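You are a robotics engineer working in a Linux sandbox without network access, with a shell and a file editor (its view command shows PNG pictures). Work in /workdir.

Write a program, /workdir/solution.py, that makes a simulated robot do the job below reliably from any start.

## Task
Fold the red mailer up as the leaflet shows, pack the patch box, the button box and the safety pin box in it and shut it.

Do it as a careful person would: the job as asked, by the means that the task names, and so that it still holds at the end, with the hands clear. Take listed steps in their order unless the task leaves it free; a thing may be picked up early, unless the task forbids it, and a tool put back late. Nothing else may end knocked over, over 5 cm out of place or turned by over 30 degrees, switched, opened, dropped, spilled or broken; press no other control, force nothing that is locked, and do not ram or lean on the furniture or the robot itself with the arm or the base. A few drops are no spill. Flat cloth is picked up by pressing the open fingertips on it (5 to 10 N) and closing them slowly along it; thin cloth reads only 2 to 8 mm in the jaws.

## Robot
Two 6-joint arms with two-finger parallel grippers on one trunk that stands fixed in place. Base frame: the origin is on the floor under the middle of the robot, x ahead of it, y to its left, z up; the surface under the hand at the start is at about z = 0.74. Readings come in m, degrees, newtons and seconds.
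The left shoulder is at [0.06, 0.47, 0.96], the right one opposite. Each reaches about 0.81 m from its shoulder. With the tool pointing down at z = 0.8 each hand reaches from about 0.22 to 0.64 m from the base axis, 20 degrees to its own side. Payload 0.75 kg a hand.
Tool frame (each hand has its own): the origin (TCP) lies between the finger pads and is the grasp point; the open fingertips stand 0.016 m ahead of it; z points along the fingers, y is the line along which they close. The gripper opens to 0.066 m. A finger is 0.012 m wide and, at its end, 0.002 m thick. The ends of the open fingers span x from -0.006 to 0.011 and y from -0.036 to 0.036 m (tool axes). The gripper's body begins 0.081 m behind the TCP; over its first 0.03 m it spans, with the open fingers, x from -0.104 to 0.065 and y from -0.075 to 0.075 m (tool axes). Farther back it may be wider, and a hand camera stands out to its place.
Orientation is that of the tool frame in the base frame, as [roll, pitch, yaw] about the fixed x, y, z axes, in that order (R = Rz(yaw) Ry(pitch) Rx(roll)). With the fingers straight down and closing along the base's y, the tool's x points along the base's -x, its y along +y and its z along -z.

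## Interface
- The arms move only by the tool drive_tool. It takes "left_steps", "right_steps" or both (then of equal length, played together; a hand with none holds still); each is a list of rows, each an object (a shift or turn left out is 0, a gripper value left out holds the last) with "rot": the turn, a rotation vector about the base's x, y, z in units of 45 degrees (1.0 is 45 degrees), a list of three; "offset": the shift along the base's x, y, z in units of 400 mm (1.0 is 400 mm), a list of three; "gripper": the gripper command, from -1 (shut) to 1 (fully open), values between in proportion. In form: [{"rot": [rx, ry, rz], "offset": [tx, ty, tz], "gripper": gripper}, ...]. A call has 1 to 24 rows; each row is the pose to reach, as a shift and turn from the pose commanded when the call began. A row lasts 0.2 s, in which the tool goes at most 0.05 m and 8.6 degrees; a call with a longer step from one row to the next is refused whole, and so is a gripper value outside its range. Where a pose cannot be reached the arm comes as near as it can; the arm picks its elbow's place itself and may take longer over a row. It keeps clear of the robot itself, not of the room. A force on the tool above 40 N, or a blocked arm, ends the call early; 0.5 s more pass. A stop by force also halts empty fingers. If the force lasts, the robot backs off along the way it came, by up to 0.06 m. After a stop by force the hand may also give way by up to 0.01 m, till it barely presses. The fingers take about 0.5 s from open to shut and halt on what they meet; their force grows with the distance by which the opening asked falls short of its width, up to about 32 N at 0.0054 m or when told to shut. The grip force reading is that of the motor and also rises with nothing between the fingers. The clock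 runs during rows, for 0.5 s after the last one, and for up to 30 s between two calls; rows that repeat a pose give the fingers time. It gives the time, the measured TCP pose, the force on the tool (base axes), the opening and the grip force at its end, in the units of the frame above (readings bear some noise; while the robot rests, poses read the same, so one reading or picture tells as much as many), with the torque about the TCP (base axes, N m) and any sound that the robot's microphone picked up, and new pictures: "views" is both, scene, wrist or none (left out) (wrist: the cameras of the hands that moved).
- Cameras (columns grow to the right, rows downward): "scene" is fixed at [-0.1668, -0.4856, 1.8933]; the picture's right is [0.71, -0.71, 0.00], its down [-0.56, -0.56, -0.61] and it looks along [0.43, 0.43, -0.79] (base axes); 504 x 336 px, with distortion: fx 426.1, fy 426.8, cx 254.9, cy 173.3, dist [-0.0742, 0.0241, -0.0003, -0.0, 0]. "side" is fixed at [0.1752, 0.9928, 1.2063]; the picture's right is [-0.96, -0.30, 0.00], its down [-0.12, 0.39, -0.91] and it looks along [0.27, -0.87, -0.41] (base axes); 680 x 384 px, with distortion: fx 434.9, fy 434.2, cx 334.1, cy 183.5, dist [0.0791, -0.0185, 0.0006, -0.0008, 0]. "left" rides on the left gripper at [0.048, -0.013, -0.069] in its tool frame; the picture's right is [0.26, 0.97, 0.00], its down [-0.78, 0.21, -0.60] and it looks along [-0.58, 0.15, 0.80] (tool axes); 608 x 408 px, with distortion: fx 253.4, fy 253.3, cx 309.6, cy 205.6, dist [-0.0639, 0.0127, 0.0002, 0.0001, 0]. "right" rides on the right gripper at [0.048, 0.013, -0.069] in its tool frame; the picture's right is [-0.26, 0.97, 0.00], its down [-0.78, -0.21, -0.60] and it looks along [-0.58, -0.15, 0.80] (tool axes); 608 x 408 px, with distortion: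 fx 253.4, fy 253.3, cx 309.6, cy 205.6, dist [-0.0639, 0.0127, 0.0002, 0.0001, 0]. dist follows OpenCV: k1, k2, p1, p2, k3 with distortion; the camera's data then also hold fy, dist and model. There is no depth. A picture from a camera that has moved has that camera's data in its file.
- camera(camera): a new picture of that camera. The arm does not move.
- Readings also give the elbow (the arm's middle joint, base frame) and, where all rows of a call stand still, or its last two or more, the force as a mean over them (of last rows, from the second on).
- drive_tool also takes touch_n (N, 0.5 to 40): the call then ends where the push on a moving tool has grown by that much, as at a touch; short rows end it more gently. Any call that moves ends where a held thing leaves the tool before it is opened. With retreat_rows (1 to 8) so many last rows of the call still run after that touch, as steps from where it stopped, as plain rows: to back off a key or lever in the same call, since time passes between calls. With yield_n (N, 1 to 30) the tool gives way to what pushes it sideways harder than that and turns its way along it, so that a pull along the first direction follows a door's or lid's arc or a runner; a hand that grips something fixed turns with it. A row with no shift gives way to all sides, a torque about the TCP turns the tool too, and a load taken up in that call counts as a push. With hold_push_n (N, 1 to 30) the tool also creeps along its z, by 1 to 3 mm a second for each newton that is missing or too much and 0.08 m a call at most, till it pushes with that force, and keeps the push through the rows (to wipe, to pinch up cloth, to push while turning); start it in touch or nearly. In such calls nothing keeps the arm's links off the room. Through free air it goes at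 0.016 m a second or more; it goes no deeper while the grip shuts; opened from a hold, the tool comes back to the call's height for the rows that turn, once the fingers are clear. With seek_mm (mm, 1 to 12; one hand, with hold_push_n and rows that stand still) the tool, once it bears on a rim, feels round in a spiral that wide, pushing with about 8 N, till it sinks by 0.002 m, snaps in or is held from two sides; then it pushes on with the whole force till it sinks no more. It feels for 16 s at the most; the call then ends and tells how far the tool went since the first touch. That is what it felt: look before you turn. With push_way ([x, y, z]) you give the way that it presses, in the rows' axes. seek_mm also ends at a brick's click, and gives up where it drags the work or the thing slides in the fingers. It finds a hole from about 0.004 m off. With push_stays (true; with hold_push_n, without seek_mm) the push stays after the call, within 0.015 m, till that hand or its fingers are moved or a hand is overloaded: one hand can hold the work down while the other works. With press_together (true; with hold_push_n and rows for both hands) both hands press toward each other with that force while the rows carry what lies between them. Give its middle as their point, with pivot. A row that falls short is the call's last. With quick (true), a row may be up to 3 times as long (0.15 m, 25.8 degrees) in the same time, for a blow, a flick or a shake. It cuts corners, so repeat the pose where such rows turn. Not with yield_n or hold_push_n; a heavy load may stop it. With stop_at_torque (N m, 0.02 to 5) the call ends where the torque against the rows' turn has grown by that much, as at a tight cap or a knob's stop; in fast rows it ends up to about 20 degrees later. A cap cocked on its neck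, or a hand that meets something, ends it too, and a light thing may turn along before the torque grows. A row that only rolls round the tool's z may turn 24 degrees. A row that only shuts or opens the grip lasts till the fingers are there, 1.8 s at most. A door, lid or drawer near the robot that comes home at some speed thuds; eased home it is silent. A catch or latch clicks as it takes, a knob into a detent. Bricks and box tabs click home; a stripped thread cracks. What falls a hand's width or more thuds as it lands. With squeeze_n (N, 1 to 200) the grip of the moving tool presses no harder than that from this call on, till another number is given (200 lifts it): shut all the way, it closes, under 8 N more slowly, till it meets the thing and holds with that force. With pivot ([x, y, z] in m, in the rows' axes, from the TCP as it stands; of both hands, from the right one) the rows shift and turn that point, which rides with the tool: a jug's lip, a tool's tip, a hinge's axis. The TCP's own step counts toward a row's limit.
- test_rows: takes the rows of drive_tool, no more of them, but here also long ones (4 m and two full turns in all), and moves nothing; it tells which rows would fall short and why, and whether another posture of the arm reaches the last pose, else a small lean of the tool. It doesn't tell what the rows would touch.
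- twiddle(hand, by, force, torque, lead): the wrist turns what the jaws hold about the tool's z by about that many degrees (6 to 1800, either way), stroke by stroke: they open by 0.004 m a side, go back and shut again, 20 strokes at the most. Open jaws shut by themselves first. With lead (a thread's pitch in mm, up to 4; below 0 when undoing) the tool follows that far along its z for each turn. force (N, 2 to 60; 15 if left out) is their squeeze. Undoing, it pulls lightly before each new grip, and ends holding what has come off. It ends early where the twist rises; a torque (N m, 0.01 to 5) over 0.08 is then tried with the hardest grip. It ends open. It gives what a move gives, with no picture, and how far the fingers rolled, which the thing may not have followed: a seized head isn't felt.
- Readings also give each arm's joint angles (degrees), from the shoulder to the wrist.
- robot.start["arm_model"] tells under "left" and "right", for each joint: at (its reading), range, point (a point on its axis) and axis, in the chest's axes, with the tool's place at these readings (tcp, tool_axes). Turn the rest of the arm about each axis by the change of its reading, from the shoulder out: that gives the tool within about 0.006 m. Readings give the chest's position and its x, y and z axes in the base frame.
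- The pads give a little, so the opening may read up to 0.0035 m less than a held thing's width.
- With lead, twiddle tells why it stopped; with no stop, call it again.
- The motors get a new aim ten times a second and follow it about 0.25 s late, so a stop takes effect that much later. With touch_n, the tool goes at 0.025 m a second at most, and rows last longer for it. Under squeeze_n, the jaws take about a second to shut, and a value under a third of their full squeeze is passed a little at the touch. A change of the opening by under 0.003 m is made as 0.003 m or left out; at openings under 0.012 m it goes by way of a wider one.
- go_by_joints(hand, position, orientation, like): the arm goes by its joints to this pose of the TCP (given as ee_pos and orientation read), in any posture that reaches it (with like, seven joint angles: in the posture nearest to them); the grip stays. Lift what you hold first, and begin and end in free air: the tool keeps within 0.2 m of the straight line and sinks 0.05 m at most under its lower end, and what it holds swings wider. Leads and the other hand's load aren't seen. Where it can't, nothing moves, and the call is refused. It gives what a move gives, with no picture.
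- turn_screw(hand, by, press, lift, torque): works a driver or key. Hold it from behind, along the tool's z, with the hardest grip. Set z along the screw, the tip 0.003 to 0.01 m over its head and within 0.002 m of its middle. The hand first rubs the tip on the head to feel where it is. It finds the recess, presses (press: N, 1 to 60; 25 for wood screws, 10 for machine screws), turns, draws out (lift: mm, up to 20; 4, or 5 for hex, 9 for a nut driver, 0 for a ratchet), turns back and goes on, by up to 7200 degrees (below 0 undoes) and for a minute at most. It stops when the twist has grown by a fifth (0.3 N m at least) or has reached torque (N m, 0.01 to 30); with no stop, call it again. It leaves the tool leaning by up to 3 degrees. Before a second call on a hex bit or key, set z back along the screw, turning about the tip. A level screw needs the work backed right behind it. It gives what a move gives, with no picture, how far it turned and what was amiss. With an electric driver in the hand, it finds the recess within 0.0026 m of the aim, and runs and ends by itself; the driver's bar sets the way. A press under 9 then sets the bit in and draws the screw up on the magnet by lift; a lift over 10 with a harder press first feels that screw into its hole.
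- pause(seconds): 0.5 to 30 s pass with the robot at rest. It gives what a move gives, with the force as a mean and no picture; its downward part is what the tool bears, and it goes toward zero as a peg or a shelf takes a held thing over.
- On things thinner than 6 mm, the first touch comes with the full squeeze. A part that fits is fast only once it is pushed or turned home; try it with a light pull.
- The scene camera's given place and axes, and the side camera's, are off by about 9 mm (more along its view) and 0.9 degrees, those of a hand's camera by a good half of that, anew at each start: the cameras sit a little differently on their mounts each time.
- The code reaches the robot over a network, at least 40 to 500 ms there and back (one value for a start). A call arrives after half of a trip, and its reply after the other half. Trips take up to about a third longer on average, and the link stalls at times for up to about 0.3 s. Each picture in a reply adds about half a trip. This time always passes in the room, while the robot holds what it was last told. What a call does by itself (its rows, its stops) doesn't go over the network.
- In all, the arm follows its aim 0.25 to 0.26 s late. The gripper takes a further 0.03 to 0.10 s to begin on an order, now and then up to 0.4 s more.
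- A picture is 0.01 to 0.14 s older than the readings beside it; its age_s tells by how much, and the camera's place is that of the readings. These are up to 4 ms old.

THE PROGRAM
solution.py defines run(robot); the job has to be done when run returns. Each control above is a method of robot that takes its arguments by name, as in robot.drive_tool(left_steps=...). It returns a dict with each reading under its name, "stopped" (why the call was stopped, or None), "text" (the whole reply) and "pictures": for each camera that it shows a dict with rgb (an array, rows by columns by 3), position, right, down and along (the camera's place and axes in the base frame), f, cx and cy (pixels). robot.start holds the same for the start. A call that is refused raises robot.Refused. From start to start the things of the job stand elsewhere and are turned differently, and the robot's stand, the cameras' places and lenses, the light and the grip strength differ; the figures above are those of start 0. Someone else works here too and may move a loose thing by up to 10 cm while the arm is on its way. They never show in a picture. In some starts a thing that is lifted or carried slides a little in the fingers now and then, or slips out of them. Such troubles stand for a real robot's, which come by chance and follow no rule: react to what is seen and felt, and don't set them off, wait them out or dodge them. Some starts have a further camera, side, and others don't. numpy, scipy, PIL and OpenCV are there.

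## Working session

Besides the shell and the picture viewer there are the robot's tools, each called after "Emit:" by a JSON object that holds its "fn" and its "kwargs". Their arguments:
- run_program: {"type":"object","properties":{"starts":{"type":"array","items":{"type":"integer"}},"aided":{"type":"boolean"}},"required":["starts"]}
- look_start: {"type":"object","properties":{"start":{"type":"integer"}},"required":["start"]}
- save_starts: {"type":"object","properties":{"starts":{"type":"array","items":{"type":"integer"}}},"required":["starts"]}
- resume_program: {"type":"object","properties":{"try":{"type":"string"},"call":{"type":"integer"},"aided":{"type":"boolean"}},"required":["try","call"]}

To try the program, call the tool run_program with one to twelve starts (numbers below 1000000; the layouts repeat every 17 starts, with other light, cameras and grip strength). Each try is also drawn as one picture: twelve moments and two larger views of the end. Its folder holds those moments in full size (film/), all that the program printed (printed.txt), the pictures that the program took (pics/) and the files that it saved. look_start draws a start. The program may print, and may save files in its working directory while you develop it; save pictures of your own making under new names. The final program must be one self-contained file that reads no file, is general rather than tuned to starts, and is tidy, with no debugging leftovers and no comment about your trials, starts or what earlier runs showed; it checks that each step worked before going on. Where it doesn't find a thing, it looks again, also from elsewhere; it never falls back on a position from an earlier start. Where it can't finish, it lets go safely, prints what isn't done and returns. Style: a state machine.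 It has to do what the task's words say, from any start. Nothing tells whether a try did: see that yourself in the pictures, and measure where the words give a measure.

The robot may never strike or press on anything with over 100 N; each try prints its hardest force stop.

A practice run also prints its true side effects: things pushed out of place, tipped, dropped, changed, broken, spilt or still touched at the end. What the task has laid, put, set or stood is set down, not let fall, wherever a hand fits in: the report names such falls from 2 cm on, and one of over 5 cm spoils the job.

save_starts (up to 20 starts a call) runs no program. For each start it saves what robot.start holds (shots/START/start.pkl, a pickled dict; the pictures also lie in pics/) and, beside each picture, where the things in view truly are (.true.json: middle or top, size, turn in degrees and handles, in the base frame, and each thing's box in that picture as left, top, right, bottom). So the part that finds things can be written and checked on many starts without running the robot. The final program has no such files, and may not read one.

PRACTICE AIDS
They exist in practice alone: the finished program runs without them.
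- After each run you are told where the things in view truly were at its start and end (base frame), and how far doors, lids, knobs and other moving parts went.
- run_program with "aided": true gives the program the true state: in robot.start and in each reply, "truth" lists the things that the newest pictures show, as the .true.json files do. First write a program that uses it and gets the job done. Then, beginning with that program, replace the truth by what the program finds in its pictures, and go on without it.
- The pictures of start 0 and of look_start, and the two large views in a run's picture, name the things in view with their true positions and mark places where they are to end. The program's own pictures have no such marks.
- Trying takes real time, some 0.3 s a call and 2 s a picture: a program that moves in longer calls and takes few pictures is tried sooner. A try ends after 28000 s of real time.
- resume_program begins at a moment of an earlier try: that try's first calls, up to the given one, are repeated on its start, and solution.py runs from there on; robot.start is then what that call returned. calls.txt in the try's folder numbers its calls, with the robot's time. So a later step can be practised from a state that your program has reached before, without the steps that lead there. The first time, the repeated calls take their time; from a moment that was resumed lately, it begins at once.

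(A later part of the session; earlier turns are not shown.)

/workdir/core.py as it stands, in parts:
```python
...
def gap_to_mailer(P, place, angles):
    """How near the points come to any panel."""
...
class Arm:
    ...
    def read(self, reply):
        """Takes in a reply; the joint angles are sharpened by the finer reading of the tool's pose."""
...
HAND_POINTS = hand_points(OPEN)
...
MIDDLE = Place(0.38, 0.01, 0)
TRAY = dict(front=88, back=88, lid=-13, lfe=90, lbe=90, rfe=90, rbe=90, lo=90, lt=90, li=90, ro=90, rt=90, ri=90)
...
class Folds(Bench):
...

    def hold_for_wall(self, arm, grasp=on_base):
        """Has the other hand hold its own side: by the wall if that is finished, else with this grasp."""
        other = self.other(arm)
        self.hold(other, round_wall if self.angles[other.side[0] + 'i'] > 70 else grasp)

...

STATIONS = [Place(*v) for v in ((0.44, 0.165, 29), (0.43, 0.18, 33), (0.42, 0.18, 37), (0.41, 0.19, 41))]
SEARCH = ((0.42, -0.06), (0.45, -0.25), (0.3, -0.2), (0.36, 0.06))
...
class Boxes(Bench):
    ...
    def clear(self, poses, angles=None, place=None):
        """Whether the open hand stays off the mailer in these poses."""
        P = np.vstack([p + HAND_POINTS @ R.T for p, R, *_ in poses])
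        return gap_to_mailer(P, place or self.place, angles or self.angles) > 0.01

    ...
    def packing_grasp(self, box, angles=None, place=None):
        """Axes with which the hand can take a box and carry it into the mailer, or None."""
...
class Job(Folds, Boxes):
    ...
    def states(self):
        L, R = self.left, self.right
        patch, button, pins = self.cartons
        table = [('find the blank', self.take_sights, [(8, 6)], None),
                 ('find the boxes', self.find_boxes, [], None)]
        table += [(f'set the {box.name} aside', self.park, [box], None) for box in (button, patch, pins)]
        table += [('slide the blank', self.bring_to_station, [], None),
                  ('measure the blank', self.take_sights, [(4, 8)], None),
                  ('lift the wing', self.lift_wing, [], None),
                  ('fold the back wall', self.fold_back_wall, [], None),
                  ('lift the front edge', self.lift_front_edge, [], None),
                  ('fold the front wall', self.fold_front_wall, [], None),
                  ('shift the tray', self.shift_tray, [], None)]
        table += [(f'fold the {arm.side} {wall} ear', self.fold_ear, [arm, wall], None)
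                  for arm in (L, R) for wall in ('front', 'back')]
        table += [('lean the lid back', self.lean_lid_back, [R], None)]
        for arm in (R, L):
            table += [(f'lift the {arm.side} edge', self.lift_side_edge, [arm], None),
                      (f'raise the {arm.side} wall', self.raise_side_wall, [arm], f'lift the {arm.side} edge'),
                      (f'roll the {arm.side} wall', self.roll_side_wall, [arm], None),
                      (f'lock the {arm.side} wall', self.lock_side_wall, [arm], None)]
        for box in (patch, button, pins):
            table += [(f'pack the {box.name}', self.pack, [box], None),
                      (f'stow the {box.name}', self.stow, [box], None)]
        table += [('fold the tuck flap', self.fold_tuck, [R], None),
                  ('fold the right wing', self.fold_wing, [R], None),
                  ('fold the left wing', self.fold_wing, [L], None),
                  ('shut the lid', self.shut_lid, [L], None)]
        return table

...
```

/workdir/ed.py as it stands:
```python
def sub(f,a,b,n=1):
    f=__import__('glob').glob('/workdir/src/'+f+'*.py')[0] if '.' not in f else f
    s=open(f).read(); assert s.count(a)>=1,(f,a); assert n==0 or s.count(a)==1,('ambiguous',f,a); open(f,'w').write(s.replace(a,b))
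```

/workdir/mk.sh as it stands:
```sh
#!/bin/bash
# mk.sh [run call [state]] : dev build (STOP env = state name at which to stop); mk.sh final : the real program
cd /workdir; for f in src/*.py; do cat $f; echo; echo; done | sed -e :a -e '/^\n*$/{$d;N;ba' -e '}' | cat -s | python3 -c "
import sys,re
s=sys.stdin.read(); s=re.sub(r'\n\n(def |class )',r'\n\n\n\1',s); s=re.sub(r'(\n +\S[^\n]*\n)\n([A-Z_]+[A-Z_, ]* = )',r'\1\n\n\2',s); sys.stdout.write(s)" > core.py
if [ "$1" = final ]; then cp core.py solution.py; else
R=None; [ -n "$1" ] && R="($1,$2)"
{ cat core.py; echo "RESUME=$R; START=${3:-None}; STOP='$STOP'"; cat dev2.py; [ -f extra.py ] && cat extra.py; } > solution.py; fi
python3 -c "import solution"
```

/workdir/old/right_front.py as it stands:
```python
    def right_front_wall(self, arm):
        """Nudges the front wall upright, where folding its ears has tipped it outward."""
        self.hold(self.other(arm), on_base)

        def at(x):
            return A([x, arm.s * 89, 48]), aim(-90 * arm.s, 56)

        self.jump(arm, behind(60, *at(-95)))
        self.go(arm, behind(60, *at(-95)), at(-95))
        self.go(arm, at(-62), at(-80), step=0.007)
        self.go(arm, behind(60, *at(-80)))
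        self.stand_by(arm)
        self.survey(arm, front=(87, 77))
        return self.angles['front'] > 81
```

```bash
cd /workdir; cat src/b1* src/b2*
```

```text
class View:
    """A picture with its lens and the place of its camera."""

    def __init__(self, picture):
        self.rgb = picture['rgb'].astype('float32')
        f = picture['f']
        self.K = A([[f, 0, picture['cx']], [0, picture.get('fy', f), picture['cy']], [0, 0, 1]])
        self.dist = A(picture.get('dist', [0] * 5), float)
        u, _, v = np.linalg.svd(np.column_stack([picture[k] for k in ('right', 'down', 'along')]))
        self.R, self.t = u @ v, A(picture['position'], float)
        self.slack = (0.0007, 0.003)

    def pixel(self, Q):
        """Pixels of points that are given in the camera's frame."""
        z = np.maximum(Q[..., 2], 1e-3)
        x, y = Q[..., 0] / z, Q[..., 1] / z
        k1, k2, p1, p2, k3 = self.dist
        r2 = np.minimum(x * x + y * y, 2.5)
        g = 1 + r2 * (k1 + r2 * (k2 + r2 * k3))
        u = x * g + 2 * p1 * x * y + p2 * (r2 + 2 * x * x)
        v = y * g + p1 * (r2 + 2 * y * y) + 2 * p2 * x * y
        return np.stack([self.K[0, 0] * u + self.K[0, 2], self.K[1, 1] * v + self.K[1, 2]], -1)

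    def project(self, P):
        return self.pixel((P - self.t) @ self.R)

    def inside(self, uv, margin=4):
        h, w = self.rgb.shape[:2]
        return ((uv[..., 0] > margin) & (uv[..., 0] < w - 1 - margin)
                & (uv[..., 1] > margin) & (uv[..., 1] < h - 1 - margin))

    def sees(self, P):
        Q = (P - self.t) @ self.R
        return (Q[..., 2] > 0.5 * np.linalg.norm(Q, axis=-1)) & self.inside(self.pixel(Q))

    def sample(self, uv):
        uv = uv.astype('float32')
        return cv2.remap(self.rgb, uv[..., 0], uv[..., 1], cv2.INTER_LINEAR)

    def normals(self, Q, along, outward):
        """Unit normals in the picture of edges that run along `along` through the points Q."""
        uv = self.pixel(Q)
        d = self.pixel(Q + along * 1e-4) - uv
        n = np.column_stack([d[:, 1], -d[:, 0]]) / (np.linalg.norm(d, axis=1, keepdims=True) + 1e-12)
        return uv, n * np.where(np.sum((self.pixel(Q + outward * 1e-4) - uv) * n, 1) < 0, -1, 1)[:, None]

    def gradients(self, Q, n):
        """How far the pixels move along n when the points Q move by a metre along each axis."""
        uv = self.pixel(Q)
        return np.stack([np.sum((self.pixel(Q + e * 1e-5) - uv) * n, 1) / 1e-5 for e in np.eye(3)], 1)


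def excess(c, i, j):
    """By what share the colours c hold more of channel i than of channel j."""
    return (c[..., i] - c[..., j]) / (c[..., i] + c[..., j] + 6)


def redness(c):
    return excess(c, 0, 1)


def is_card(c):
    return (redness(c) > 0.2) & (excess(c, 1, 2) < 0.2)


def is_yellow(c):
    return (excess(c, 1, 2) > 0.3) & (redness(c) > 0) & (redness(c) < 0.24)


def is_blue(c):
    return (excess(c, 2, 0) > 0.1) & (excess(c, 2, 1) > 0.08)


def is_green(c):
    return (redness(c) < -0.21) & (excess(c, 1, 2) > 0.1)


def is_white(c):
    return (c.min(-1) > 0.76 * c.max(-1)) & (c.min(-1) > 80) & (redness(c) > -0.045)


def is_table(c):
    return (redness(c) < -0.02) & (c[..., 1] > 30) & (c[..., 1] > 0.97 * c[..., 2])


def card_on_table(c):
    """Rates each step of the profiles c as a change from card to table."""
    red, table = redness(c), is_table(c)
    ok = (red[:, :-14] > 0.17) & (red[:, 2:-12] > 0.17) & table[:, 12:-2] & table[:, 14:]
    return np.where(ok, red[:, 5:-9] - red[:, 9:-5], -9), c[..., 0] - c[..., 1]


def card_on_light(c):
    """The same, where the background may also be something as light as the card's red."""
    red, green = redness(c), c[..., 1]
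    clear = is_table(c)[:, 12:] | ((red[:, 12:] < 0.05) & (green[:, 12:] > 1.1 * c[:, :-12, 0]))
    ok = (red[:, :-14] > 0.17) & (red[:, 2:-12] > 0.17) & clear[:, :-2] & clear[:, 2:]
    return np.where(ok, red[:, 5:-9] - red[:, 9:-5], -9), c[..., 0] - green


def cut_on_card(c):
    """Rates each step of the profiles c as the middle of a pale cut edge with red card on both sides."""
    red = redness(c)
    sides = np.minimum(red[:, :-14], red[:, 14:])
    middle = (red[:, 6:-8] + red[:, 7:-7] + red[:, 8:-6]) / 3
    dip = np.maximum(np.percentile(red, 70, axis=1, keepdims=True) - 0.03 - red, 0)
    return np.where(sides > 0.25, sides - middle - 0.04, -9), -200 * (np.cumsum(dip, 1) - dip / 2)


def finger_on_light(c):
    """Rates each step of the profiles c as a change from a dark finger to something lighter."""
    v = c.max(2)
    dark, light = np.maximum(v[:, :-14], v[:, 2:-12]), np.minimum(v[:, 12:-2], v[:, 14:])
    ok = (dark < 70) & (light > 1.6 * dark + 12)
    return np.where(ok, (v[:, 9:-5] - v[:, 5:-9]) / (light + 5) - 0.1, -9), -v


def find_edges(view, uv, n, reach, rate):
    """Looks along the normals n for the edge that `rate` describes; gives its pixels and which are found."""
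    steps = np.arange(-reach - 4, reach + 4.01, 0.5)
    score, level = rate(view.sample(uv[:, None] + n[:, None] * steps[None, :, None]))
    score = score - 0.003 * abs(steps[7:-7])
    rows, k = np.arange(len(uv)), score.argmax(1)
    window = level[rows[:, None], k[:, None] + np.arange(15)]
    high, low = window[:, :3].mean(1, keepdims=True), window[:, -3:].mean(1, keepdims=True)
    share = np.clip((window - low) / np.maximum(high - low, 1), -0.2, 1.2)
    found = uv + n * (steps[k + 7] + (share.sum(1) - 7.5) * 0.5)[:, None]
    return found, (score[rows, k] > 0) & view.inside(found)


def fit_pose(view, R, t, edges, rate, reaches, slack):
    """Fits the pose (R, t) of a rigid thing in the camera's frame to its edges in the picture."""
    R0, t0 = R, t
    for reach in reaches:
        P, along, outward = edges(-R.T @ t)
        Q = P @ R.T + t
        uv, n = view.normals(Q, along @ R.T, outward @ R.T)
        found, good = find_edges(view, uv, n, reach, rate)
        good &= (Q[:, 2] > 0.02) & view.inside(uv)
        if good.sum() < 15:
            return None
        P, n, found = P[good], n[good], found[good]
        for _ in range(6):
            Q = P @ R.T + t
            miss = np.sum((found - view.pixel(Q)) * n, 1)
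            G = view.gradients(Q, n)
            J = np.hstack([G, np.cross(Q, G)])
            scale = max(0.5, min(reach / 2, 1.5 * np.median(abs(miss))))
            weight = 1 / (1 + (miss / scale) ** 2)
            info = J.T @ (J * weight[:, None])
            gone = np.append(t - R @ R0.T @ t0, rotv(R @ R0.T))
            prior = (2 * scale / np.repeat(slack, 3)) ** 2
            x = np.linalg.solve(info + np.diag(prior), J.T @ (weight * miss) - prior * gone)
            R, t = rotm(x[3:]) @ R, rotm(x[3:]) @ t + x[:3]
    return dict(R=R, t=t, info=info, hits=int((abs(miss) < 1).sum()), found=len(miss))


def outline_points(gap=0.001):
    """Points round each flat panel: its number, the points, their outward normals and which border on card."""
    shapes = [(p[3] * 1e4).astype('float32') for p in PANELS.values()]
    found = []
    for part, (name, (_, _, _, poly)) in enumerate(PANELS.items()):
        for a, b in zip(poly, np.roll(poly, -1, 0)):
            length, d = np.linalg.norm(b - a), unit(b - a)
            out, count = A([d[1], -d[0]]), int(length / 0.004) - 1
            for s in np.linspace(0.004, length - 0.004, count) if count > 1 else [length / 2]:
                p = a + d * s
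                covered = any(cv2.pointPolygonTest(shape, tuple((p + out * e) * 1e4), False) >= 0
                              for shape in shapes for e in (0.001, gap))
                if not (name in ('li', 'ri') and abs(p[1]) > 0.248 and 0.016 < abs(p[0]) < 0.046):
                    found.append((part, [*p, 0], [*out, 0], covered))
    return [A(column) for column in zip(*found)]


def make_rim():
    _, points, normals, covered = outline_points(0.007)
    return points[~covered], normals[~covered]


RIM, RIM_NORMALS = make_rim()


def blank_edges(eye):
    facing = np.sum((eye - RIM) * RIM_NORMALS, 1) > 0
    return RIM + np.where(facing, CARD / 2, CARD)[:, None] * EZ, np.cross(EZ, RIM_NORMALS), RIM_NORMALS


def fit_blank(view, place):
    """The pose of the flat blank in the camera's frame, if enough of its outline is seen."""
    fit = fit_pose(view, view.R.T @ place.R, view.R.T @ (place.t - view.t), blank_edges, card_on_table,
                   (40, 25, 14, 8, 4, 3), (0.04, 0.15))
    return fit if fit and fit['hits'] > 70 and fit['hits'] > 0.85 * fit['found'] else None


def finger_edges(width):
    """The edges of both fingertips that the hand's camera sees, in the frame of the tips."""
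    points, along, outward = [], [], []
    for s in (1, -1):
        mirror = A([1, s, 1])
        for start, d, steps in (([4.86, 2.29, 0], [0.205, 0.415, -1], np.linspace(3, 25, 12)),
                                ([-4.86, 0, 0], [-0.357, 0.097, -1], np.linspace(3, 25, 12)),
                                ([-4.86, 0, 0], [1, 0, 0], np.linspace(1.5, 8.2, 10))):
            for k in steps:
                p = A(start) + A(d) * k
                points.append((p / 1000 + EY * width / 2) * mirror)
                along.append(A(d) * mirror)
                outward.append(unit(p - [0, 2, -8]) * mirror)
    return A(points), A(along), A(outward)


def fit_shape(views, shape, x, slack, reaches):
    """Fits the parameters x of a jointed shape to its edges in several pictures, which may each be a little off.

    Gives the parameters, their spread, and for each edge point that was sought its part and if it was hit."""
    start, x, size = A(x, float), A(x, float), len(x)
    views = [copy.copy(view) for view in views]
    slack = np.concatenate([slack, *(np.repeat(view.slack, 3) for view in views)])
    gone = np.zeros(len(slack))
    for reach in reaches:
        Rs, ts = shape.frames(x)
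        nudged = [shape.frames(x + e * 1e-4) for e in np.eye(size)]
        dR, dt = A([R - Rs for R, _ in nudged]) / 1e-4, A([t - ts for _, t in nudged]) / 1e-4
        rows, misses, parts, seen = [np.zeros((0, len(slack)))], [[]], [[]], [np.zeros(0, bool)]
        for i, view in enumerate(views):
            pixels = int(np.clip(view.K[0, 0] * reach / np.linalg.norm(ts[0] - view.t), 3, 45))
            for rate, part, P, along, outward in shape.edges(view, Rs, ts):
                if len(P) == 0:
                    continue
                Q = (P - view.t) @ view.R
                uv, n = view.normals(Q, along @ view.R, outward @ view.R)
                found, good = find_edges(view, uv, n, pixels, rate)
                G = view.gradients(Q, n)
                local = np.einsum('nj,njk->nk', P - ts[part], Rs[part])
                J = np.zeros((len(P), len(slack)))
                J[:, :size] = np.einsum('nj,mnj->nm', G @ view.R.T,
                                        np.einsum('mnjk,nk->mnj', dR[:, part], local) + dt[:, part])
                J[:, size + 6 * i:size + 6 * i + 6] = -np.hstack([G, np.cross(Q, G)])
                rows.append(J[good])
                misses.append(np.sum((found - uv) * n, 1)[good])
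                parts.append(part)
                seen.append(good)
        J, miss, step = np.vstack(rows), np.concatenate(misses), np.zeros(len(slack))
        for _ in range(8):
            left = miss - J @ step
            scale = max(0.6, 1.5 * np.median(abs(left))) if len(left) else 1
            weight = 1 / (1 + (left / scale) ** 2) ** 2 / (2 * scale) ** 2
            info = J.T @ (J * weight[:, None]) + np.diag(slack ** -2.0)
            step = np.linalg.solve(info, J.T @ (weight * miss) - gone / slack ** 2)
        gone += step
        x = start + gone[:size]
        for view, v in zip(views, step[size:].reshape(-1, 6)):
            view.t, view.R = view.t + view.R @ v[:3], view.R @ rotm(v[3:])
    hit = np.concatenate(seen)
    hit[hit.copy()] = abs(miss - J @ step) < 1.2
    return x, np.sqrt(np.diag(np.linalg.inv(info)))[:size], np.concatenate(parts).astype(int), hit


class Mailer:
    """The mailer as a jointed shape; its parameters are x, y, yaw and the angles of all creases."""

    names = list(PANELS)
    hulls = [cv2.convexHull(p[3].astype('float32'))[:, 0].astype(float) for p in PANELS.values()]
    part, points, normals, creased = outline_points()

    def frames(self, x):
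        place, frames = Place(*x[:3]), panel_frames(dict(zip(self.names[1:], x[3:]))).values()
        return A([place.R @ R for R, _ in frames]), A([place.t + place.R @ (t + R[:, 2] * CARD / 2) for R, t in frames])

    def depth(self, eye, rays, Rs, ts):
        """How far along each ray the first panel lies."""
        first = np.full(len(rays), np.inf)
        for hull, R, t in zip(self.hulls, Rs, ts):
            origin, way = (eye - t) @ R, rays @ R
            far = -origin[2] / (way[:, 2] + 1e-12)
            out = (np.roll(hull, -1, 0) - hull)[:, ::-1] * [1, -1]
            within = np.all((origin[:2] + way[:, :2] * far[:, None]) @ out.T < np.sum(out * hull, 1), 1)
            first = np.where(within & (far > 0), np.minimum(first, far), first)
        return first

    def edges(self, view, Rs, ts):
        """The edges in view: those with no card behind them, and cut edges that show as lines on card."""
        R = Rs[self.part]
        P = np.einsum('njk,nk->nj', R, self.points) + ts[self.part]
        out, up = np.einsum('njk,nk->nj', R, self.normals), R[:, :, 2]
        along, ray, far = np.cross(up, out), P - view.t, np.linalg.norm(P - view.t, axis=1)
        across = np.cross(along, ray)
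        across *= (np.sign(np.sum(across * out, 1)) / np.linalg.norm(across, axis=1))[:, None]
        pixel, band = far / view.K[0, 0], CARD * abs(np.sum(across * up, 1))
        facing = (np.sum(ray * out, 1) < 0) & ~self.creased
        inner, here, close, outer = (self.depth(view.t, ray + across * (gap + k * pixel)[:, None], Rs, ts) * far - far
                                     for gap, k in ((0, -3), (-0.0002, 0), (0.0006, 0), (CARD / 2, 2.5)))
        outer = np.minimum(close, outer)
        shown = (here > -0.003) & np.isfinite(inner) & view.sees(P)
        rim = shown & np.isinf(outer)
        line = shown & facing & (outer > 0.008) & ~rim & (band > 0.5 * pixel) & (band < 6.5 * pixel)
        edge = P + across * np.where(self.creased, CARD / 2, band * np.where(facing, -0.1, 0.5))[:, None]
        return [(card_on_light, self.part[rim], edge[rim], along[rim], across[rim]),
                (cut_on_card, self.part[line], P[line], along[line], across[line])]


def fit_mailer(views, place, angles, loose, far=0.012):
    """The mailer's place and crease angles as the pictures show them; loose: how far each angle may be off."""
    shape = Mailer()
    creases = shape.names[1:]
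    x, spread, part, hit = fit_shape(
        views, shape, [place.x, place.y, place.yaw] + [angles.get(k, 0) for k in creases],
        [far, far, far * 300] + [loose.get(k, 0.7) for k in creases], (far, far * 0.6, 0.005, 0.003, 0.002))
    return dict(place=Place(*x[:3]), angles=dict(zip(creases, x[3:])), spread=dict(zip(creases, spread[3:])),
                vague=max(spread[0], spread[1], spread[2] / 500), hits=int(hit.sum()), sought=len(hit),
                share={k: (int(hit[part == i].sum()), int((part == i).sum())) for i, k in enumerate(shape.names)})


class Carton:
    """One of the small boxes as a shape; its parameters are its place, its yaw and its pitch."""

    def __init__(self, name, size, paint):
        self.name, self.size, self.paint = name, A(size) / 1000, paint
        self.centre, self.yaw, self.pitch = None, 0.0, 0.0

    def frames(self, x):
        return A([rz(x[3]) @ rot(EY, x[4])]), A([x[:3]])

    def edges(self, view, Rs, ts):
        """The edges of its silhouette."""
        eye, half, found = (view.t - ts[0]) @ Rs[0], self.size / 2, []
        for i, j, k in ((0, 1, 2), (1, 2, 0), (2, 0, 1)):
            for a, b in ((1, 1), (1, -1), (-1, 1), (-1, -1)):
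                if (a * eye[j] > half[j]) != (b * eye[k] > half[k]):
                    out = a * np.eye(3)[j] + b * np.eye(3)[k]
                    for s in np.arange(0.003 - half[i], half[i] - 0.002, 0.003):
                        found.append((out * half + s * np.eye(3)[i], np.eye(3)[i], out))
        P, along, out = (A(column) @ Rs[0].T for column in zip(*found))
        seen = view.sees(P + ts[0])
        return [(self.on_ground, np.zeros(seen.sum(), int), P[seen] + ts[0], along[seen], out[seen])]

    def on_ground(self, c):
        """Rates each step of the profiles c as a change from this box to the table or to card."""
        own = self.paint(c)
        ground, inside = (is_table(c) | is_card(c)) & ~own, own | is_white(c)
        ok = (inside[:, :-14] | inside[:, 2:-12] | inside[:, 4:-10]) & ground[:, 12:-2] & ground[:, 14:]
        tint = c / (c.sum(2, keepdims=True) + 12)
        score = np.where(ok, abs(tint[:, 5:-9] - tint[:, 9:-5]).sum(2), -9)
        beyond = tint[np.arange(len(c)), score.argmax(1) + 13]
        return score, 500 * abs(tint - beyond[:, None]).sum(2)

    def footprint(self, margin=(0, 0)):
        """Points that cover its outline from above."""
        x, y = self.size[:2] / 2 + margin
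        grid = np.stack(np.meshgrid(np.linspace(-x, x, 9), np.linspace(-y, y, 5), [0]), -1).reshape(-1, 3)
        return self.centre + grid @ rz(self.yaw).T

    def covers(self, P, margin=(0, 0)):
        """Which of the points lie over or under it."""
        return np.all(abs((P - self.centre) @ rz(self.yaw))[..., :2] < self.size[:2] / 2 + margin, -1)

    def fit(self, views, centre, yaw, far=0.008, held=False):
        """Takes the pose that the pictures show near the given one, if they show the box there."""
        x, spread, _, hit = fit_shape(views, self, [*centre, yaw, self.pitch if held else 0],
                                      [far, far, far if held else 0.0007, 8, 10 if held else 0.3],
                                      (far, far * 0.6, 0.003, 0.002))
        if hit.sum() < (20 if held else 35) or max(spread[:2]) > 0.003:
            return False
        self.centre, self.yaw, self.pitch = x[:3], x[3], x[4]
        return True

    def find(self, views, height=0.0):
        """Searches the pictures for it, lying flat at this height over the table."""
        top = TABLE + height + self.size[2]
        own, other = np.zeros((2, *GRID.shape[:2]), 'float32')
        for view in views:
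            c = from_above(view, top)
            paint = self.paint(c)
            own += paint
            other += 0.5 * is_white(c) - ((is_table(c) | is_card(c)) & ~paint)
        half = self.size[:2] / 2
        for _ in range(3):
            score, centre, yaw = best_match(own + other, lambda P: np.where(
                np.all(abs(P) < half, -1), 1, -0.5 * np.all(abs(P) < half + 0.012, -1)), 0.07, range(0, 180, 6),
                cv2.blur(own, (9, 9)) > 0.15)
            if centre is None:
                break
            if self.fit(views, [*centre, top - self.size[2] / 2], yaw):
                return True
            own[np.linalg.norm(GRID - centre, axis=2) < 0.05] = 0
        return False


def from_above(view, height=TABLE):
    """The colours that a picture shows on a level plane, cell by cell; black where it does not see."""
    P = CELLS + EZ * (height - TABLE)
    steep = view.t[2] - height > 0.4 * np.linalg.norm(P - view.t, axis=2)
    return view.sample(view.project(P)) * (view.sees(P) & steep)[..., None]


def best_match(evidence, template, radius, yaws, allowed=True):
    """The score, the place and the yaw at which a template agrees best with the evidence on the grid."""
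    span = np.arange(-round(radius / CELL), round(radius / CELL) + 1) * CELL
    P, best = np.stack(np.meshgrid(span, span, indexing='ij'), -1), (0, None, None)
    for yaw in yaws:
        kernel = template(P @ rz(yaw)[:2, :2]).astype('float32')
        score = cv2.filter2D(evidence.astype('float32'), -1, kernel, borderType=cv2.BORDER_CONSTANT) * allowed
        if score.max() > best[0]:
            best = score.max(), GRID[np.unravel_index(score.argmax(), score.shape)], yaw
    return best


def under_mailer(P, names=PANELS, margin=0.0):
    """Which of the points, given in metres in the mailer's frame, lie on these panels of the flat blank."""
    within = np.zeros(P.shape[:-1], bool)
    for name, hull in zip(Mailer.names, Mailer.hulls):
        if name in names:
            out = A([unit(d) for d in np.roll(hull, -1, 0) - hull])[:, ::-1] * [1, -1]
            within |= np.all(P[..., :2] @ out.T < np.sum(out * hull, 1) + margin, -1)
    return within


def gap_to_mailer(P, place, angles):
    """How near the points come to any panel."""
    P, gap = place.local(P) / 1000, np.inf
    for hull, (R, t) in zip(Mailer.hulls, panel_frames(angles).values()):
        Q, out = (P - t) @ R, A([unit(d) for d in np.roll(hull, -1, 0) - hull])[:, ::-1] * [1, -1]
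        beside = (Q[:, :2] @ out.T - np.sum(out * hull, 1)).max(1)
        gap = min(gap, np.hypot(np.maximum(beside, 0), Q[:, 2] - CARD / 2).min() - CARD / 2)
    return gap


def find_blank(views):
    """Searches the pictures for the flat blank."""
    evidence = sum(is_card(c) * 1.0 - is_table(c) for c in map(from_above, views))
    score, centre, yaw = best_match(evidence, lambda P: under_mailer(P, margin=0.001), 0.33, range(-180, 180, 4))
    return Place(*centre, yaw) if score * CELL ** 2 > 0.04 else None


def bare_table(view):
    """The cells of the grid in which a picture shows the table's own colour."""
    c = cv2.blur(from_above(view), (2, 2))
    tint, green = c / (c.sum(2, keepdims=True) + 1e-6) - 1 / 3, is_table(c)
    if green.sum() < 500:
        return green & False
    usual = np.median(tint[green], 0)
    return green & (np.linalg.norm(tint - usual, axis=2) < 0.55 * np.linalg.norm(usual))


def cells(grid, P):
    """The values of a grid at these points."""
    i, j = np.moveaxis(np.round((P[..., :2] - GRID[0, 0]) / CELL).astype(int), -1, 0)
    return grid[np.clip(i, 0, grid.shape[0] - 1), np.clip(j, 0, grid.shape[1] - 1)]


def clearance(free):
    """How far each cell of a grid lies from the nearest one that is not free."""
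    return cv2.distanceTransform(free.astype('uint8'), cv2.DIST_L2, 5) * CELL


def make_cartons():
    return [Carton('patch box', (95, 52, 16), is_yellow), Carton('button box', (70, 46, 16), is_blue),
            Carton('safety pin box', (60, 40, 16), is_green)]
```

```bash
cd /workdir; cat dry1.py; cat mock.py | head -80; for s in "0.43 0.18 33" "0.43 0.17 30" "0.425 0.175 30"; do echo == $s; timeout 200 python3 dry1.py 0 $s 2>&1 | tail -12; done
```

```text
"dry1.py start x y yaw : mock from the drag to the shift"
import sys,dry,mock
from core import *
a=sys.argv; J=dry.make(int(a[1]),Place(*map(float,a[2:5]))); J.take_sights((0,0)); J.station=J.station_given; att=J.attempt
def attempt(name,*a):
    if 'ear' in name: sys.exit()
    return att(name,*a)
J.attempt=attempt; J.work(5)
"kinematic stand-in for offline path checks (no physics, no pictures); prints tight spots per call"
import pickle, numpy as np, core, lib0, chk, cv2
from scipy.spatial.transform import Rotation as Ro
class Mock:
    class Refused(Exception): pass
    job=None; quiet=False; shots=[]; low=[]; tag=''
    def __init__(s,start=0,rig=None):
        s.start=pickle.load(open(f'/workdir/shots/{start}/start.pkl','rb')); s.start['truth']=list(lib0.truth(start).values())
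        s.a={h:core.Arm(h,s.start) for h in ('left','right')}; s.state={k:v for k,v in s.start.items() if k not in('arm_model',)}; s.g={'left':1,'right':1}; s.time=0; s.said=None
        if rig:
            for a in rig.arms: s.a[a.side].command=a.command; s.a[a.side].q=a.q.copy(); s.g[a.side]=a.grip/.033-1
            s.update()
    def update(s):
        for h,a in s.a.items():
            p,R=a.forward(a.q); s.state.update({h+'_ee_pos':p.tolist(),h+'_orientation':Ro.from_matrix(R).as_euler('xyz',degrees=True).tolist(),h+'_joint angles':np.insert(a.q,2,0).tolist(),h+'_width':(s.g[h]+1)*.033})
    def now(s): return [a.q.copy() for a in s.a.values()],[(g+1)*.033 for g in s.g.values()]
    def check(s,trace,tag):
        j=Mock.job
        if j is None or Mock.quiet or j.place is None: return
        for qs,ws in trace[::3] if 'right' in Mock.tag else []:
            P=np.vstack(list(chk.cloud(j.rig.arms[1],qs[1],ws[1]).values())); Mock.low.append((Mock.tag,P[P[:,2]<.77]))
        worst={}
        for qs,ws in trace[::-1][::4]:
            for k,v in chk.state(j.rig.arms,qs,ws,j.place,j.angles).items(): worst[k]=min(v,worst.get(k,1e9))
        mv=[h for i,h in enumerate('LR') if np.ptp([t[0][i] for t in trace],axis=0).max()>.5]
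        out=[f'{k}={v:.0f}' for k,v in worst.items() if (k[0] in mv or k=='hands') and (v<((8 if tag=='jump' else -1) if '.f' in k else 8) if ':' in k else v<(25 if k=='hands' else 12))]
        for i,h in enumerate('LR'):
            Q=np.array([t[0][i] for t in trace])
            if np.ptp(Q,axis=0).max()>.5:
                if Q[:,1].max()>64: out.append(f'{h}.q2={Q[:,1].max():.0f}')
                if abs(Q[:,4]).min()<15: out.append(f'{h}.q6={abs(Q[:,4]).min():.0f}')
                if abs(Q[:,5]).max()>160: out.append(f'{h}.q7={abs(Q[:,5]).max():.0f}')
                if abs(Q[:,3]).max()>120: out.append(f'{h}.q5={abs(Q[:,3]).max():.0f}')
        if out and out!=s.said: print('      ~',tag,' '.join(out))
        s.said=out
    def snap(s):
        j=Mock.job; Mock.shots.append(chk.draw(j.rig.arms,*s.now(),j.place,j.angles)); S=Mock.shots+[Mock.shots[0]*0]*(len(Mock.shots)%1); cv2.imwrite('/workdir/v/a.png',np.vstack(S))
    def drive_tool(s,**kw):
        c0={h:a.command for h,a in s.a.items()}; trace=[s.now()]; n=len(kw.get('left_steps') or kw.get('right_steps')); s.time+=n*.2+.8
        for i in range(n):
            for h,a in s.a.items():
                if not kw.get(h+'_steps'): continue
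                p0,R0=c0[h]; row=kw[h+'_steps'][i]
                a.command=(p0+np.array(row['offset'])*.4,core.rotm(np.array(row['rot'])*np.pi/4)@R0); q=a.inverse(*a.command,a.q); s.g[h]=row['gripper']
                if q is None or np.any(q<a.limits[:,0]) or np.any(q>a.limits[:,1]): print('MOCK: out of reach',h,q); continue
                if abs(q-a.q).max()>25: print('MOCK: jump',h,a.q,q)
                G=a.loads(q); q=q+core.SAG_PER_LOAD*G; pl=core.PLAY+core.PLAY_PER_LOAD*abs(G); a.q=np.clip(a.q,q-pl,q+pl)
            trace.append(s.now())
        s.check(trace,'drive'); s.update(); return dict(s.state)
    def go_by_joints(s,hand,position,orientation,like=None):
        a=s.a[hand]; a.command=(np.array(position),Ro.from_euler('xyz',orientation,degrees=True).as_matrix()); q=a.inverse(*a.command,np.delete(np.array(like),2)); q0=a.q; trace=[]; s.time+=3
        G=a.loads(q); q=q+core.SAG_PER_LOAD*G; pl=core.PLAY+core.PLAY_PER_LOAD*abs(G); q=np.clip(q0,q-pl,q+pl)
        for t in np.linspace(0,1,31): a.q=q0+(q-q0)*t; trace.append(s.now())
        s.check(trace,'jump'); s.update(); return dict(s.state)
    def camera(s,camera): return dict(s.state)
    def pause(s,seconds): return dict(s.state)
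== 0.43 0.18 33
lift the wing
      ~ drive R.cam-table=-4
fold the back wall
      ~ jump L.q6=2
      ~ drive L.rail-stand=9 L.d405-stand=6
      ~ drive L.q7=167
      ~ jump L.q6=1 L.q7=167
lift the front edge
      ~ drive L.motor:tuck=6
fold the front wall
      ~ drive L.rail-stand=12
shift the tray
== 0.43 0.17 30
lift the wing
      ~ drive R.cam-table=-2
fold the back wall
      ~ jump L.q6=2
      ~ drive L.d405-stand=8
      ~ drive L.q7=165
      ~ jump L.q6=1 L.q7=165
lift the front edge
      ~ drive L.motor:tuck=7
fold the front wall
      ~ drive L.rail-stand=5
shift the tray
== 0.425 0.175 30
lift the wing
      ~ drive R.cam-table=-2
fold the back wall
      ~ jump L.q6=1
      ~ drive L.d405-stand=6
      ~ drive L.q7=165
      ~ jump L.q6=1 L.q7=165
lift the front edge
      ~ drive L.motor:tuck=7
fold the front wall
      ~ drive L.rail-stand=0
shift the tray
```

```bash
cd /workdir; cat ed.py; python3 - <<'E'
from ed import sub
sub('f_',"((0.44, 0.165, 29), (0.43, 0.18, 33), (0.42, 0.18, 37), (0.41, 0.19, 41))","((0.44, 0.165, 29), (0.43, 0.17, 30), (0.43, 0.18, 33))")
sub('e_',"    def hold_for_wall(", open('old/right_front.py').read().rstrip()+"\n\n    def hold_for_wall(")
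sub('g_',"[R], None)]\n        for arm in (R, L):","[R], None),\n                  ('right the front wall', self.right_front_wall, [R], None)]\n        for arm in (R, L):")
E
STOP='lift the right edge' ./mk.sh; cat dry.py; timeout 500 python3 dry.py 3 2>&1 | head -90
```

```text
def sub(f,a,b,n=1):
    f=__import__('glob').glob('/workdir/src/'+f+'*.py')[0] if '.' not in f else f
    s=open(f).read(); assert s.count(a)>=1,(f,a); assert n==0 or s.count(a)==1,('ambiguous',f,a); open(f,'w').write(s.replace(a,b))
"dry.py start [x y yaw] : the whole job on the kinematic mock"
import sys,pickle,numpy as np,lab,lib0,mock,chk,core
from core import *
lab.DRY=True
def free_map(s):
    S=pickle.load(open(f'shots/{s}/start.pkl','rb')); T=lib0.truth(s); m=T['red mailer']; pl=Place(*m['centre'][:2],m['yaw']+90); V={k:View(p) for k,p in S['pictures'].items()}; p0=find_blank([V['scene'],V['left'],V['right']]); free=np.zeros(GRID.shape[:2],bool)
    for k in ('left','scene'):
        f=fit_blank(V[k],p0); V[k].R=pl.R@f['R'].T; V[k].t=pl.t-V[k].R@f['t']; free|=bare_table(V[k])
    # fill the table rectangle on the near right, which the start pictures show badly
    G=GRID; free|=(G[...,0]>pl.x-.148)&(G[...,0]<.6)&(G[...,1]>pl.y-.648)&(G[...,1]<.1)
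    return free|under_mailer(pl.local(np.dstack([GRID,GRID[...,0]*0]))/1000,margin=.008)
class Dry(Job):
    station_given=None; start=0
    def take_sights(self,counts):
        for a in self.rig.arms: self.rest(a)
        if self.place is None:
            T=lib0.truth(self.start); m=T['red mailer']; self.place=Place(*m['centre'][:2],m['yaw']+90); self.free=free_map(self.start)
            for b in self.cartons: b.centre,b.yaw=A(T[b.name]['centre']),T[b.name]['yaw']
        n=[]
        for arm,c in zip(self.rig.arms,counts):
            ps=[self.gaze(arm,self.place.at(20,arm.s*50,0),*w) for w in SIGHTS[:c]]; n.append(sum(p is not None for p in ps))
            for p in ps:
                if p: self.rig.jump(arm,p)
            self.rest(arm)
        if n!=list(counts): print('   sights',n)
        return True
    def survey(self,*arms,**g): self.angles.update({k:v[0] for k,v in g.items()})
    def pinches(self,*a): return True
    def choose_station(self):
        st=self.station_given or super().choose_station(); print('   station',st.x,st.y,st.yaw); return st
    def attempt(self,name,step,args):
        if self.loud: print(name)
        mock.Mock.tag=name; self.rig.clicks=9; ok=super().attempt(name,step,args)
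        if 'aside' in name: print('   ',name,args[0].centre*1000,round(wrap(args[0].yaw,180)),ok)
        return ok
    loud=True
    def look_inside(self,b): super().look_inside(b); return True
Rig.look=lambda s,*e:[View(s.robot.start['pictures']['scene'])]*len(e)
Carton.fit=lambda s,v,c,y,far=0,held=False:not held; Carton.find=lambda s,*a:True
core.bare_table=lambda v:False
def make(s,station=None):
    P=lab.Proxy(mock.Mock(s)); J=Dry(P); J.start=s; J.station_given=station; mock.Mock.job=J; return J
if __name__=='__main__':
    a=sys.argv; J=make(int(a[1]),Place(*map(float,a[2:5])) if len(a)>4 else None); J.work(); print('sim time %.0f calls %d'%(J.rig.robot._r.time,J.rig.robot.n))
    pickle.dump(mock.Mock.low,open('v/low.pkl','wb'))
find the blank
find the boxes
   station 0.43 0.18 33
set the button box aside
    set the button box aside [ 510. -274.  748.] 0 True
set the patch box aside
    set the patch box aside [ 530. -202.  748.] 0 True
set the safety pin box aside
      ~ drive R.f+-leaflet=9 R.f--leaflet=9
    set the safety pin box aside [ 590. -274.  748.] 0 True
slide the blank
measure the blank
lift the wing
      ~ drive R.cam-table=-4
fold the back wall
      ~ jump L.q6=2
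      ~ drive L.rail-stand=9 L.d405-stand=6
      ~ drive L.q7=167
      ~ jump L.q6=1 L.q7=167
lift the front edge
      ~ drive L.motor:tuck=6
fold the front wall
      ~ drive L.rail-stand=12
shift the tray
fold the left front ear
      ~ drive R.d405:front=7
      ~ drive L.q7=163
      ~ drive L.rail:lfe=6 L.cam-table=10 L.cam:lo=7 L.cam:lt=7 L.cam:li=7 L.q7=163
      ~ drive L.cam-table=11 L.cam:li=8
fold the left back ear
      ~ drive L.d405:lw=6
      ~ drive L.rail:lw=2 L.d405:lid=5 L.d405:lw=4 L.cam-table=11 L.cam:lo=8 L.cam:lt=8 L.q7=168
      ~ drive L.cam-table=12
fold the right front ear
      ~ drive hands=22
      ~ drive L.d405:front=8 L.cam:lbe=0 hands=24
      ~ drive hands=22
      ~ drive R.q7=161
      ~ drive R.rail:rfe=6 R.cam-table=10 R.cam:ro=7 R.cam:rt=7 R.cam:ri=7 R.q7=161
      ~ drive R.cam-table=11 R.cam:ri=8
fold the right back ear
      ~ drive R.d405:rw=6
      ~ drive R.rail:rw=2 R.d405:lid=5 R.d405:rw=4 R.cam-table=11 R.cam:ro=8 R.cam:rt=8 R.q7=166
      ~ drive R.cam-table=12
lean the lid back
right the front wall
lift the right edge
      ~ drive R.rail:rfe=0 R.rail:rbe=0
      ~ drive R.rail:rfe=5 R.rail:rbe=5
raise the right wall
roll the right wall
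      ~ drive R.rail:ri=5
      ~ drive R.rail:ri=7
      ~ drive R.rail:ri=4
      ~ drive R.rail:ri=4
lock the right wall
lift the left edge
      ~ drive L.rail:lfe=0 L.rail:lbe=0
      ~ drive L.rail:lfe=5 L.rail:lbe=5
raise the left wall
roll the left wall
      ~ drive L.rail:li=5
      ~ drive L.rail:li=7
      ~ drive L.rail:li=4
      ~ drive L.rail:li=4
lock the left wall
pack the patch box
pack the patch box
pack the patch box
pack the patch box
Gave up: could not pack the patch box. Not done: pack the patch box, stow the patch box, pack the button box, stow the button box, pack the safety pin box, stow the safety pin box, fold the tuck flap, fold the right wing, fold the left wing, shut the lid.
sim time 676 calls 262
```

```bash
cd /workdir; python3 - <<'E'
from ed import sub
sub('f_','''    def clear(self, poses, angles=None, place=None):
        """Whether the open hand stays off the mailer in these poses."""
        P = np.vstack([p + HAND_POINTS @ R.T for p, R, *_ in poses])
        return gap_to_mailer(P, place or self.place, angles or self.angles) > 0.01
''','''    def clear(self, poses, gap=0.01, angles=None, place=None):
        """Whether the open hand stays this far off the mailer in these poses."""
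        P = np.vstack([p + HAND_POINTS @ R.T for p, R, *_ in poses])
        return gap_to_mailer(P, place or self.place, angles or self.angles) > gap
''')
sub('f_',"def packing_grasp(self, box, angles=None, place=None):","def packing_grasp(self, box, gap=0.0, angles=None, place=None):")
sub('f_',"self.clear(poses, angles, place)","self.clear(poses, gap, angles, place)")
sub('f_',"self.packing_grasp(spot, TRAY, MIDDLE)","self.packing_grasp(spot, 0.015, TRAY, MIDDLE)")
E
STOP='lift the right edge' ./mk.sh; (timeout 550 python3 dry.py 3 > v/d3.txt 2>&1 &  timeout 550 python3 dry.py 14 > v/d14.txt 2>&1; wait); grep -A1 aside v/d3.txt v/d14.txt | grep '\['; sed -n '/lock the left/,$p' v/d3.txt; sed -n '/lock the left/,$p' v/d14.txt
```

```text
v/d3.txt:    set the button box aside [ 510. -274.  748.] 0 True
v/d3.txt:    set the patch box aside [ 540. -202.  748.] 0 True
v/d3.txt:    set the safety pin box aside [ 590. -274.  748.] 0 True
v/d14.txt:    set the button box aside [ 510. -274.  748.] 0 True
v/d14.txt:    set the patch box aside [ 540. -202.  748.] 0 True
v/d14.txt:    set the safety pin box aside [ 590. -274.  748.] 0 True
lock the left wall
pack the patch box
      ~ drive hands=19
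      ~ drive hands=15
      ~ drive hands=21
stow the patch box
      ~ drive hands=21
stow the patch box
pack the button box
stow the button box
stow the button box
pack the safety pin box
      ~ drive R.f+-leaflet=8 R.f--leaflet=8 R.cam-leaflet=6
      ~ drive R.cam-leaflet=10
stow the safety pin box
fold the tuck flap
fold the right wing
      ~ drive R.rail:rw=0
fold the left wing
      ~ drive L.rail:lw=0
shut the lid
      ~ drive L.rail:tuck=7
      ~ drive L.rail:lw=2
      ~ drive L.rail:lw=3
sim time 873 calls 340
lock the left wall
pack the patch box
      ~ drive hands=19
      ~ drive hands=15
      ~ drive hands=21
stow the patch box
      ~ drive hands=21
stow the patch box
pack the button box
stow the button box
stow the button box
pack the safety pin box
      ~ drive R.f+-leaflet=8 R.f--leaflet=8 R.cam-leaflet=6
      ~ drive R.cam-leaflet=10
stow the safety pin box
fold the tuck flap
fold the right wing
      ~ drive R.rail:rw=0
fold the left wing
      ~ drive L.rail:lw=0
shut the lid
      ~ drive L.rail:tuck=7
      ~ drive L.rail:lw=2
      ~ drive L.rail:lw=3
sim time 872 calls 340
```

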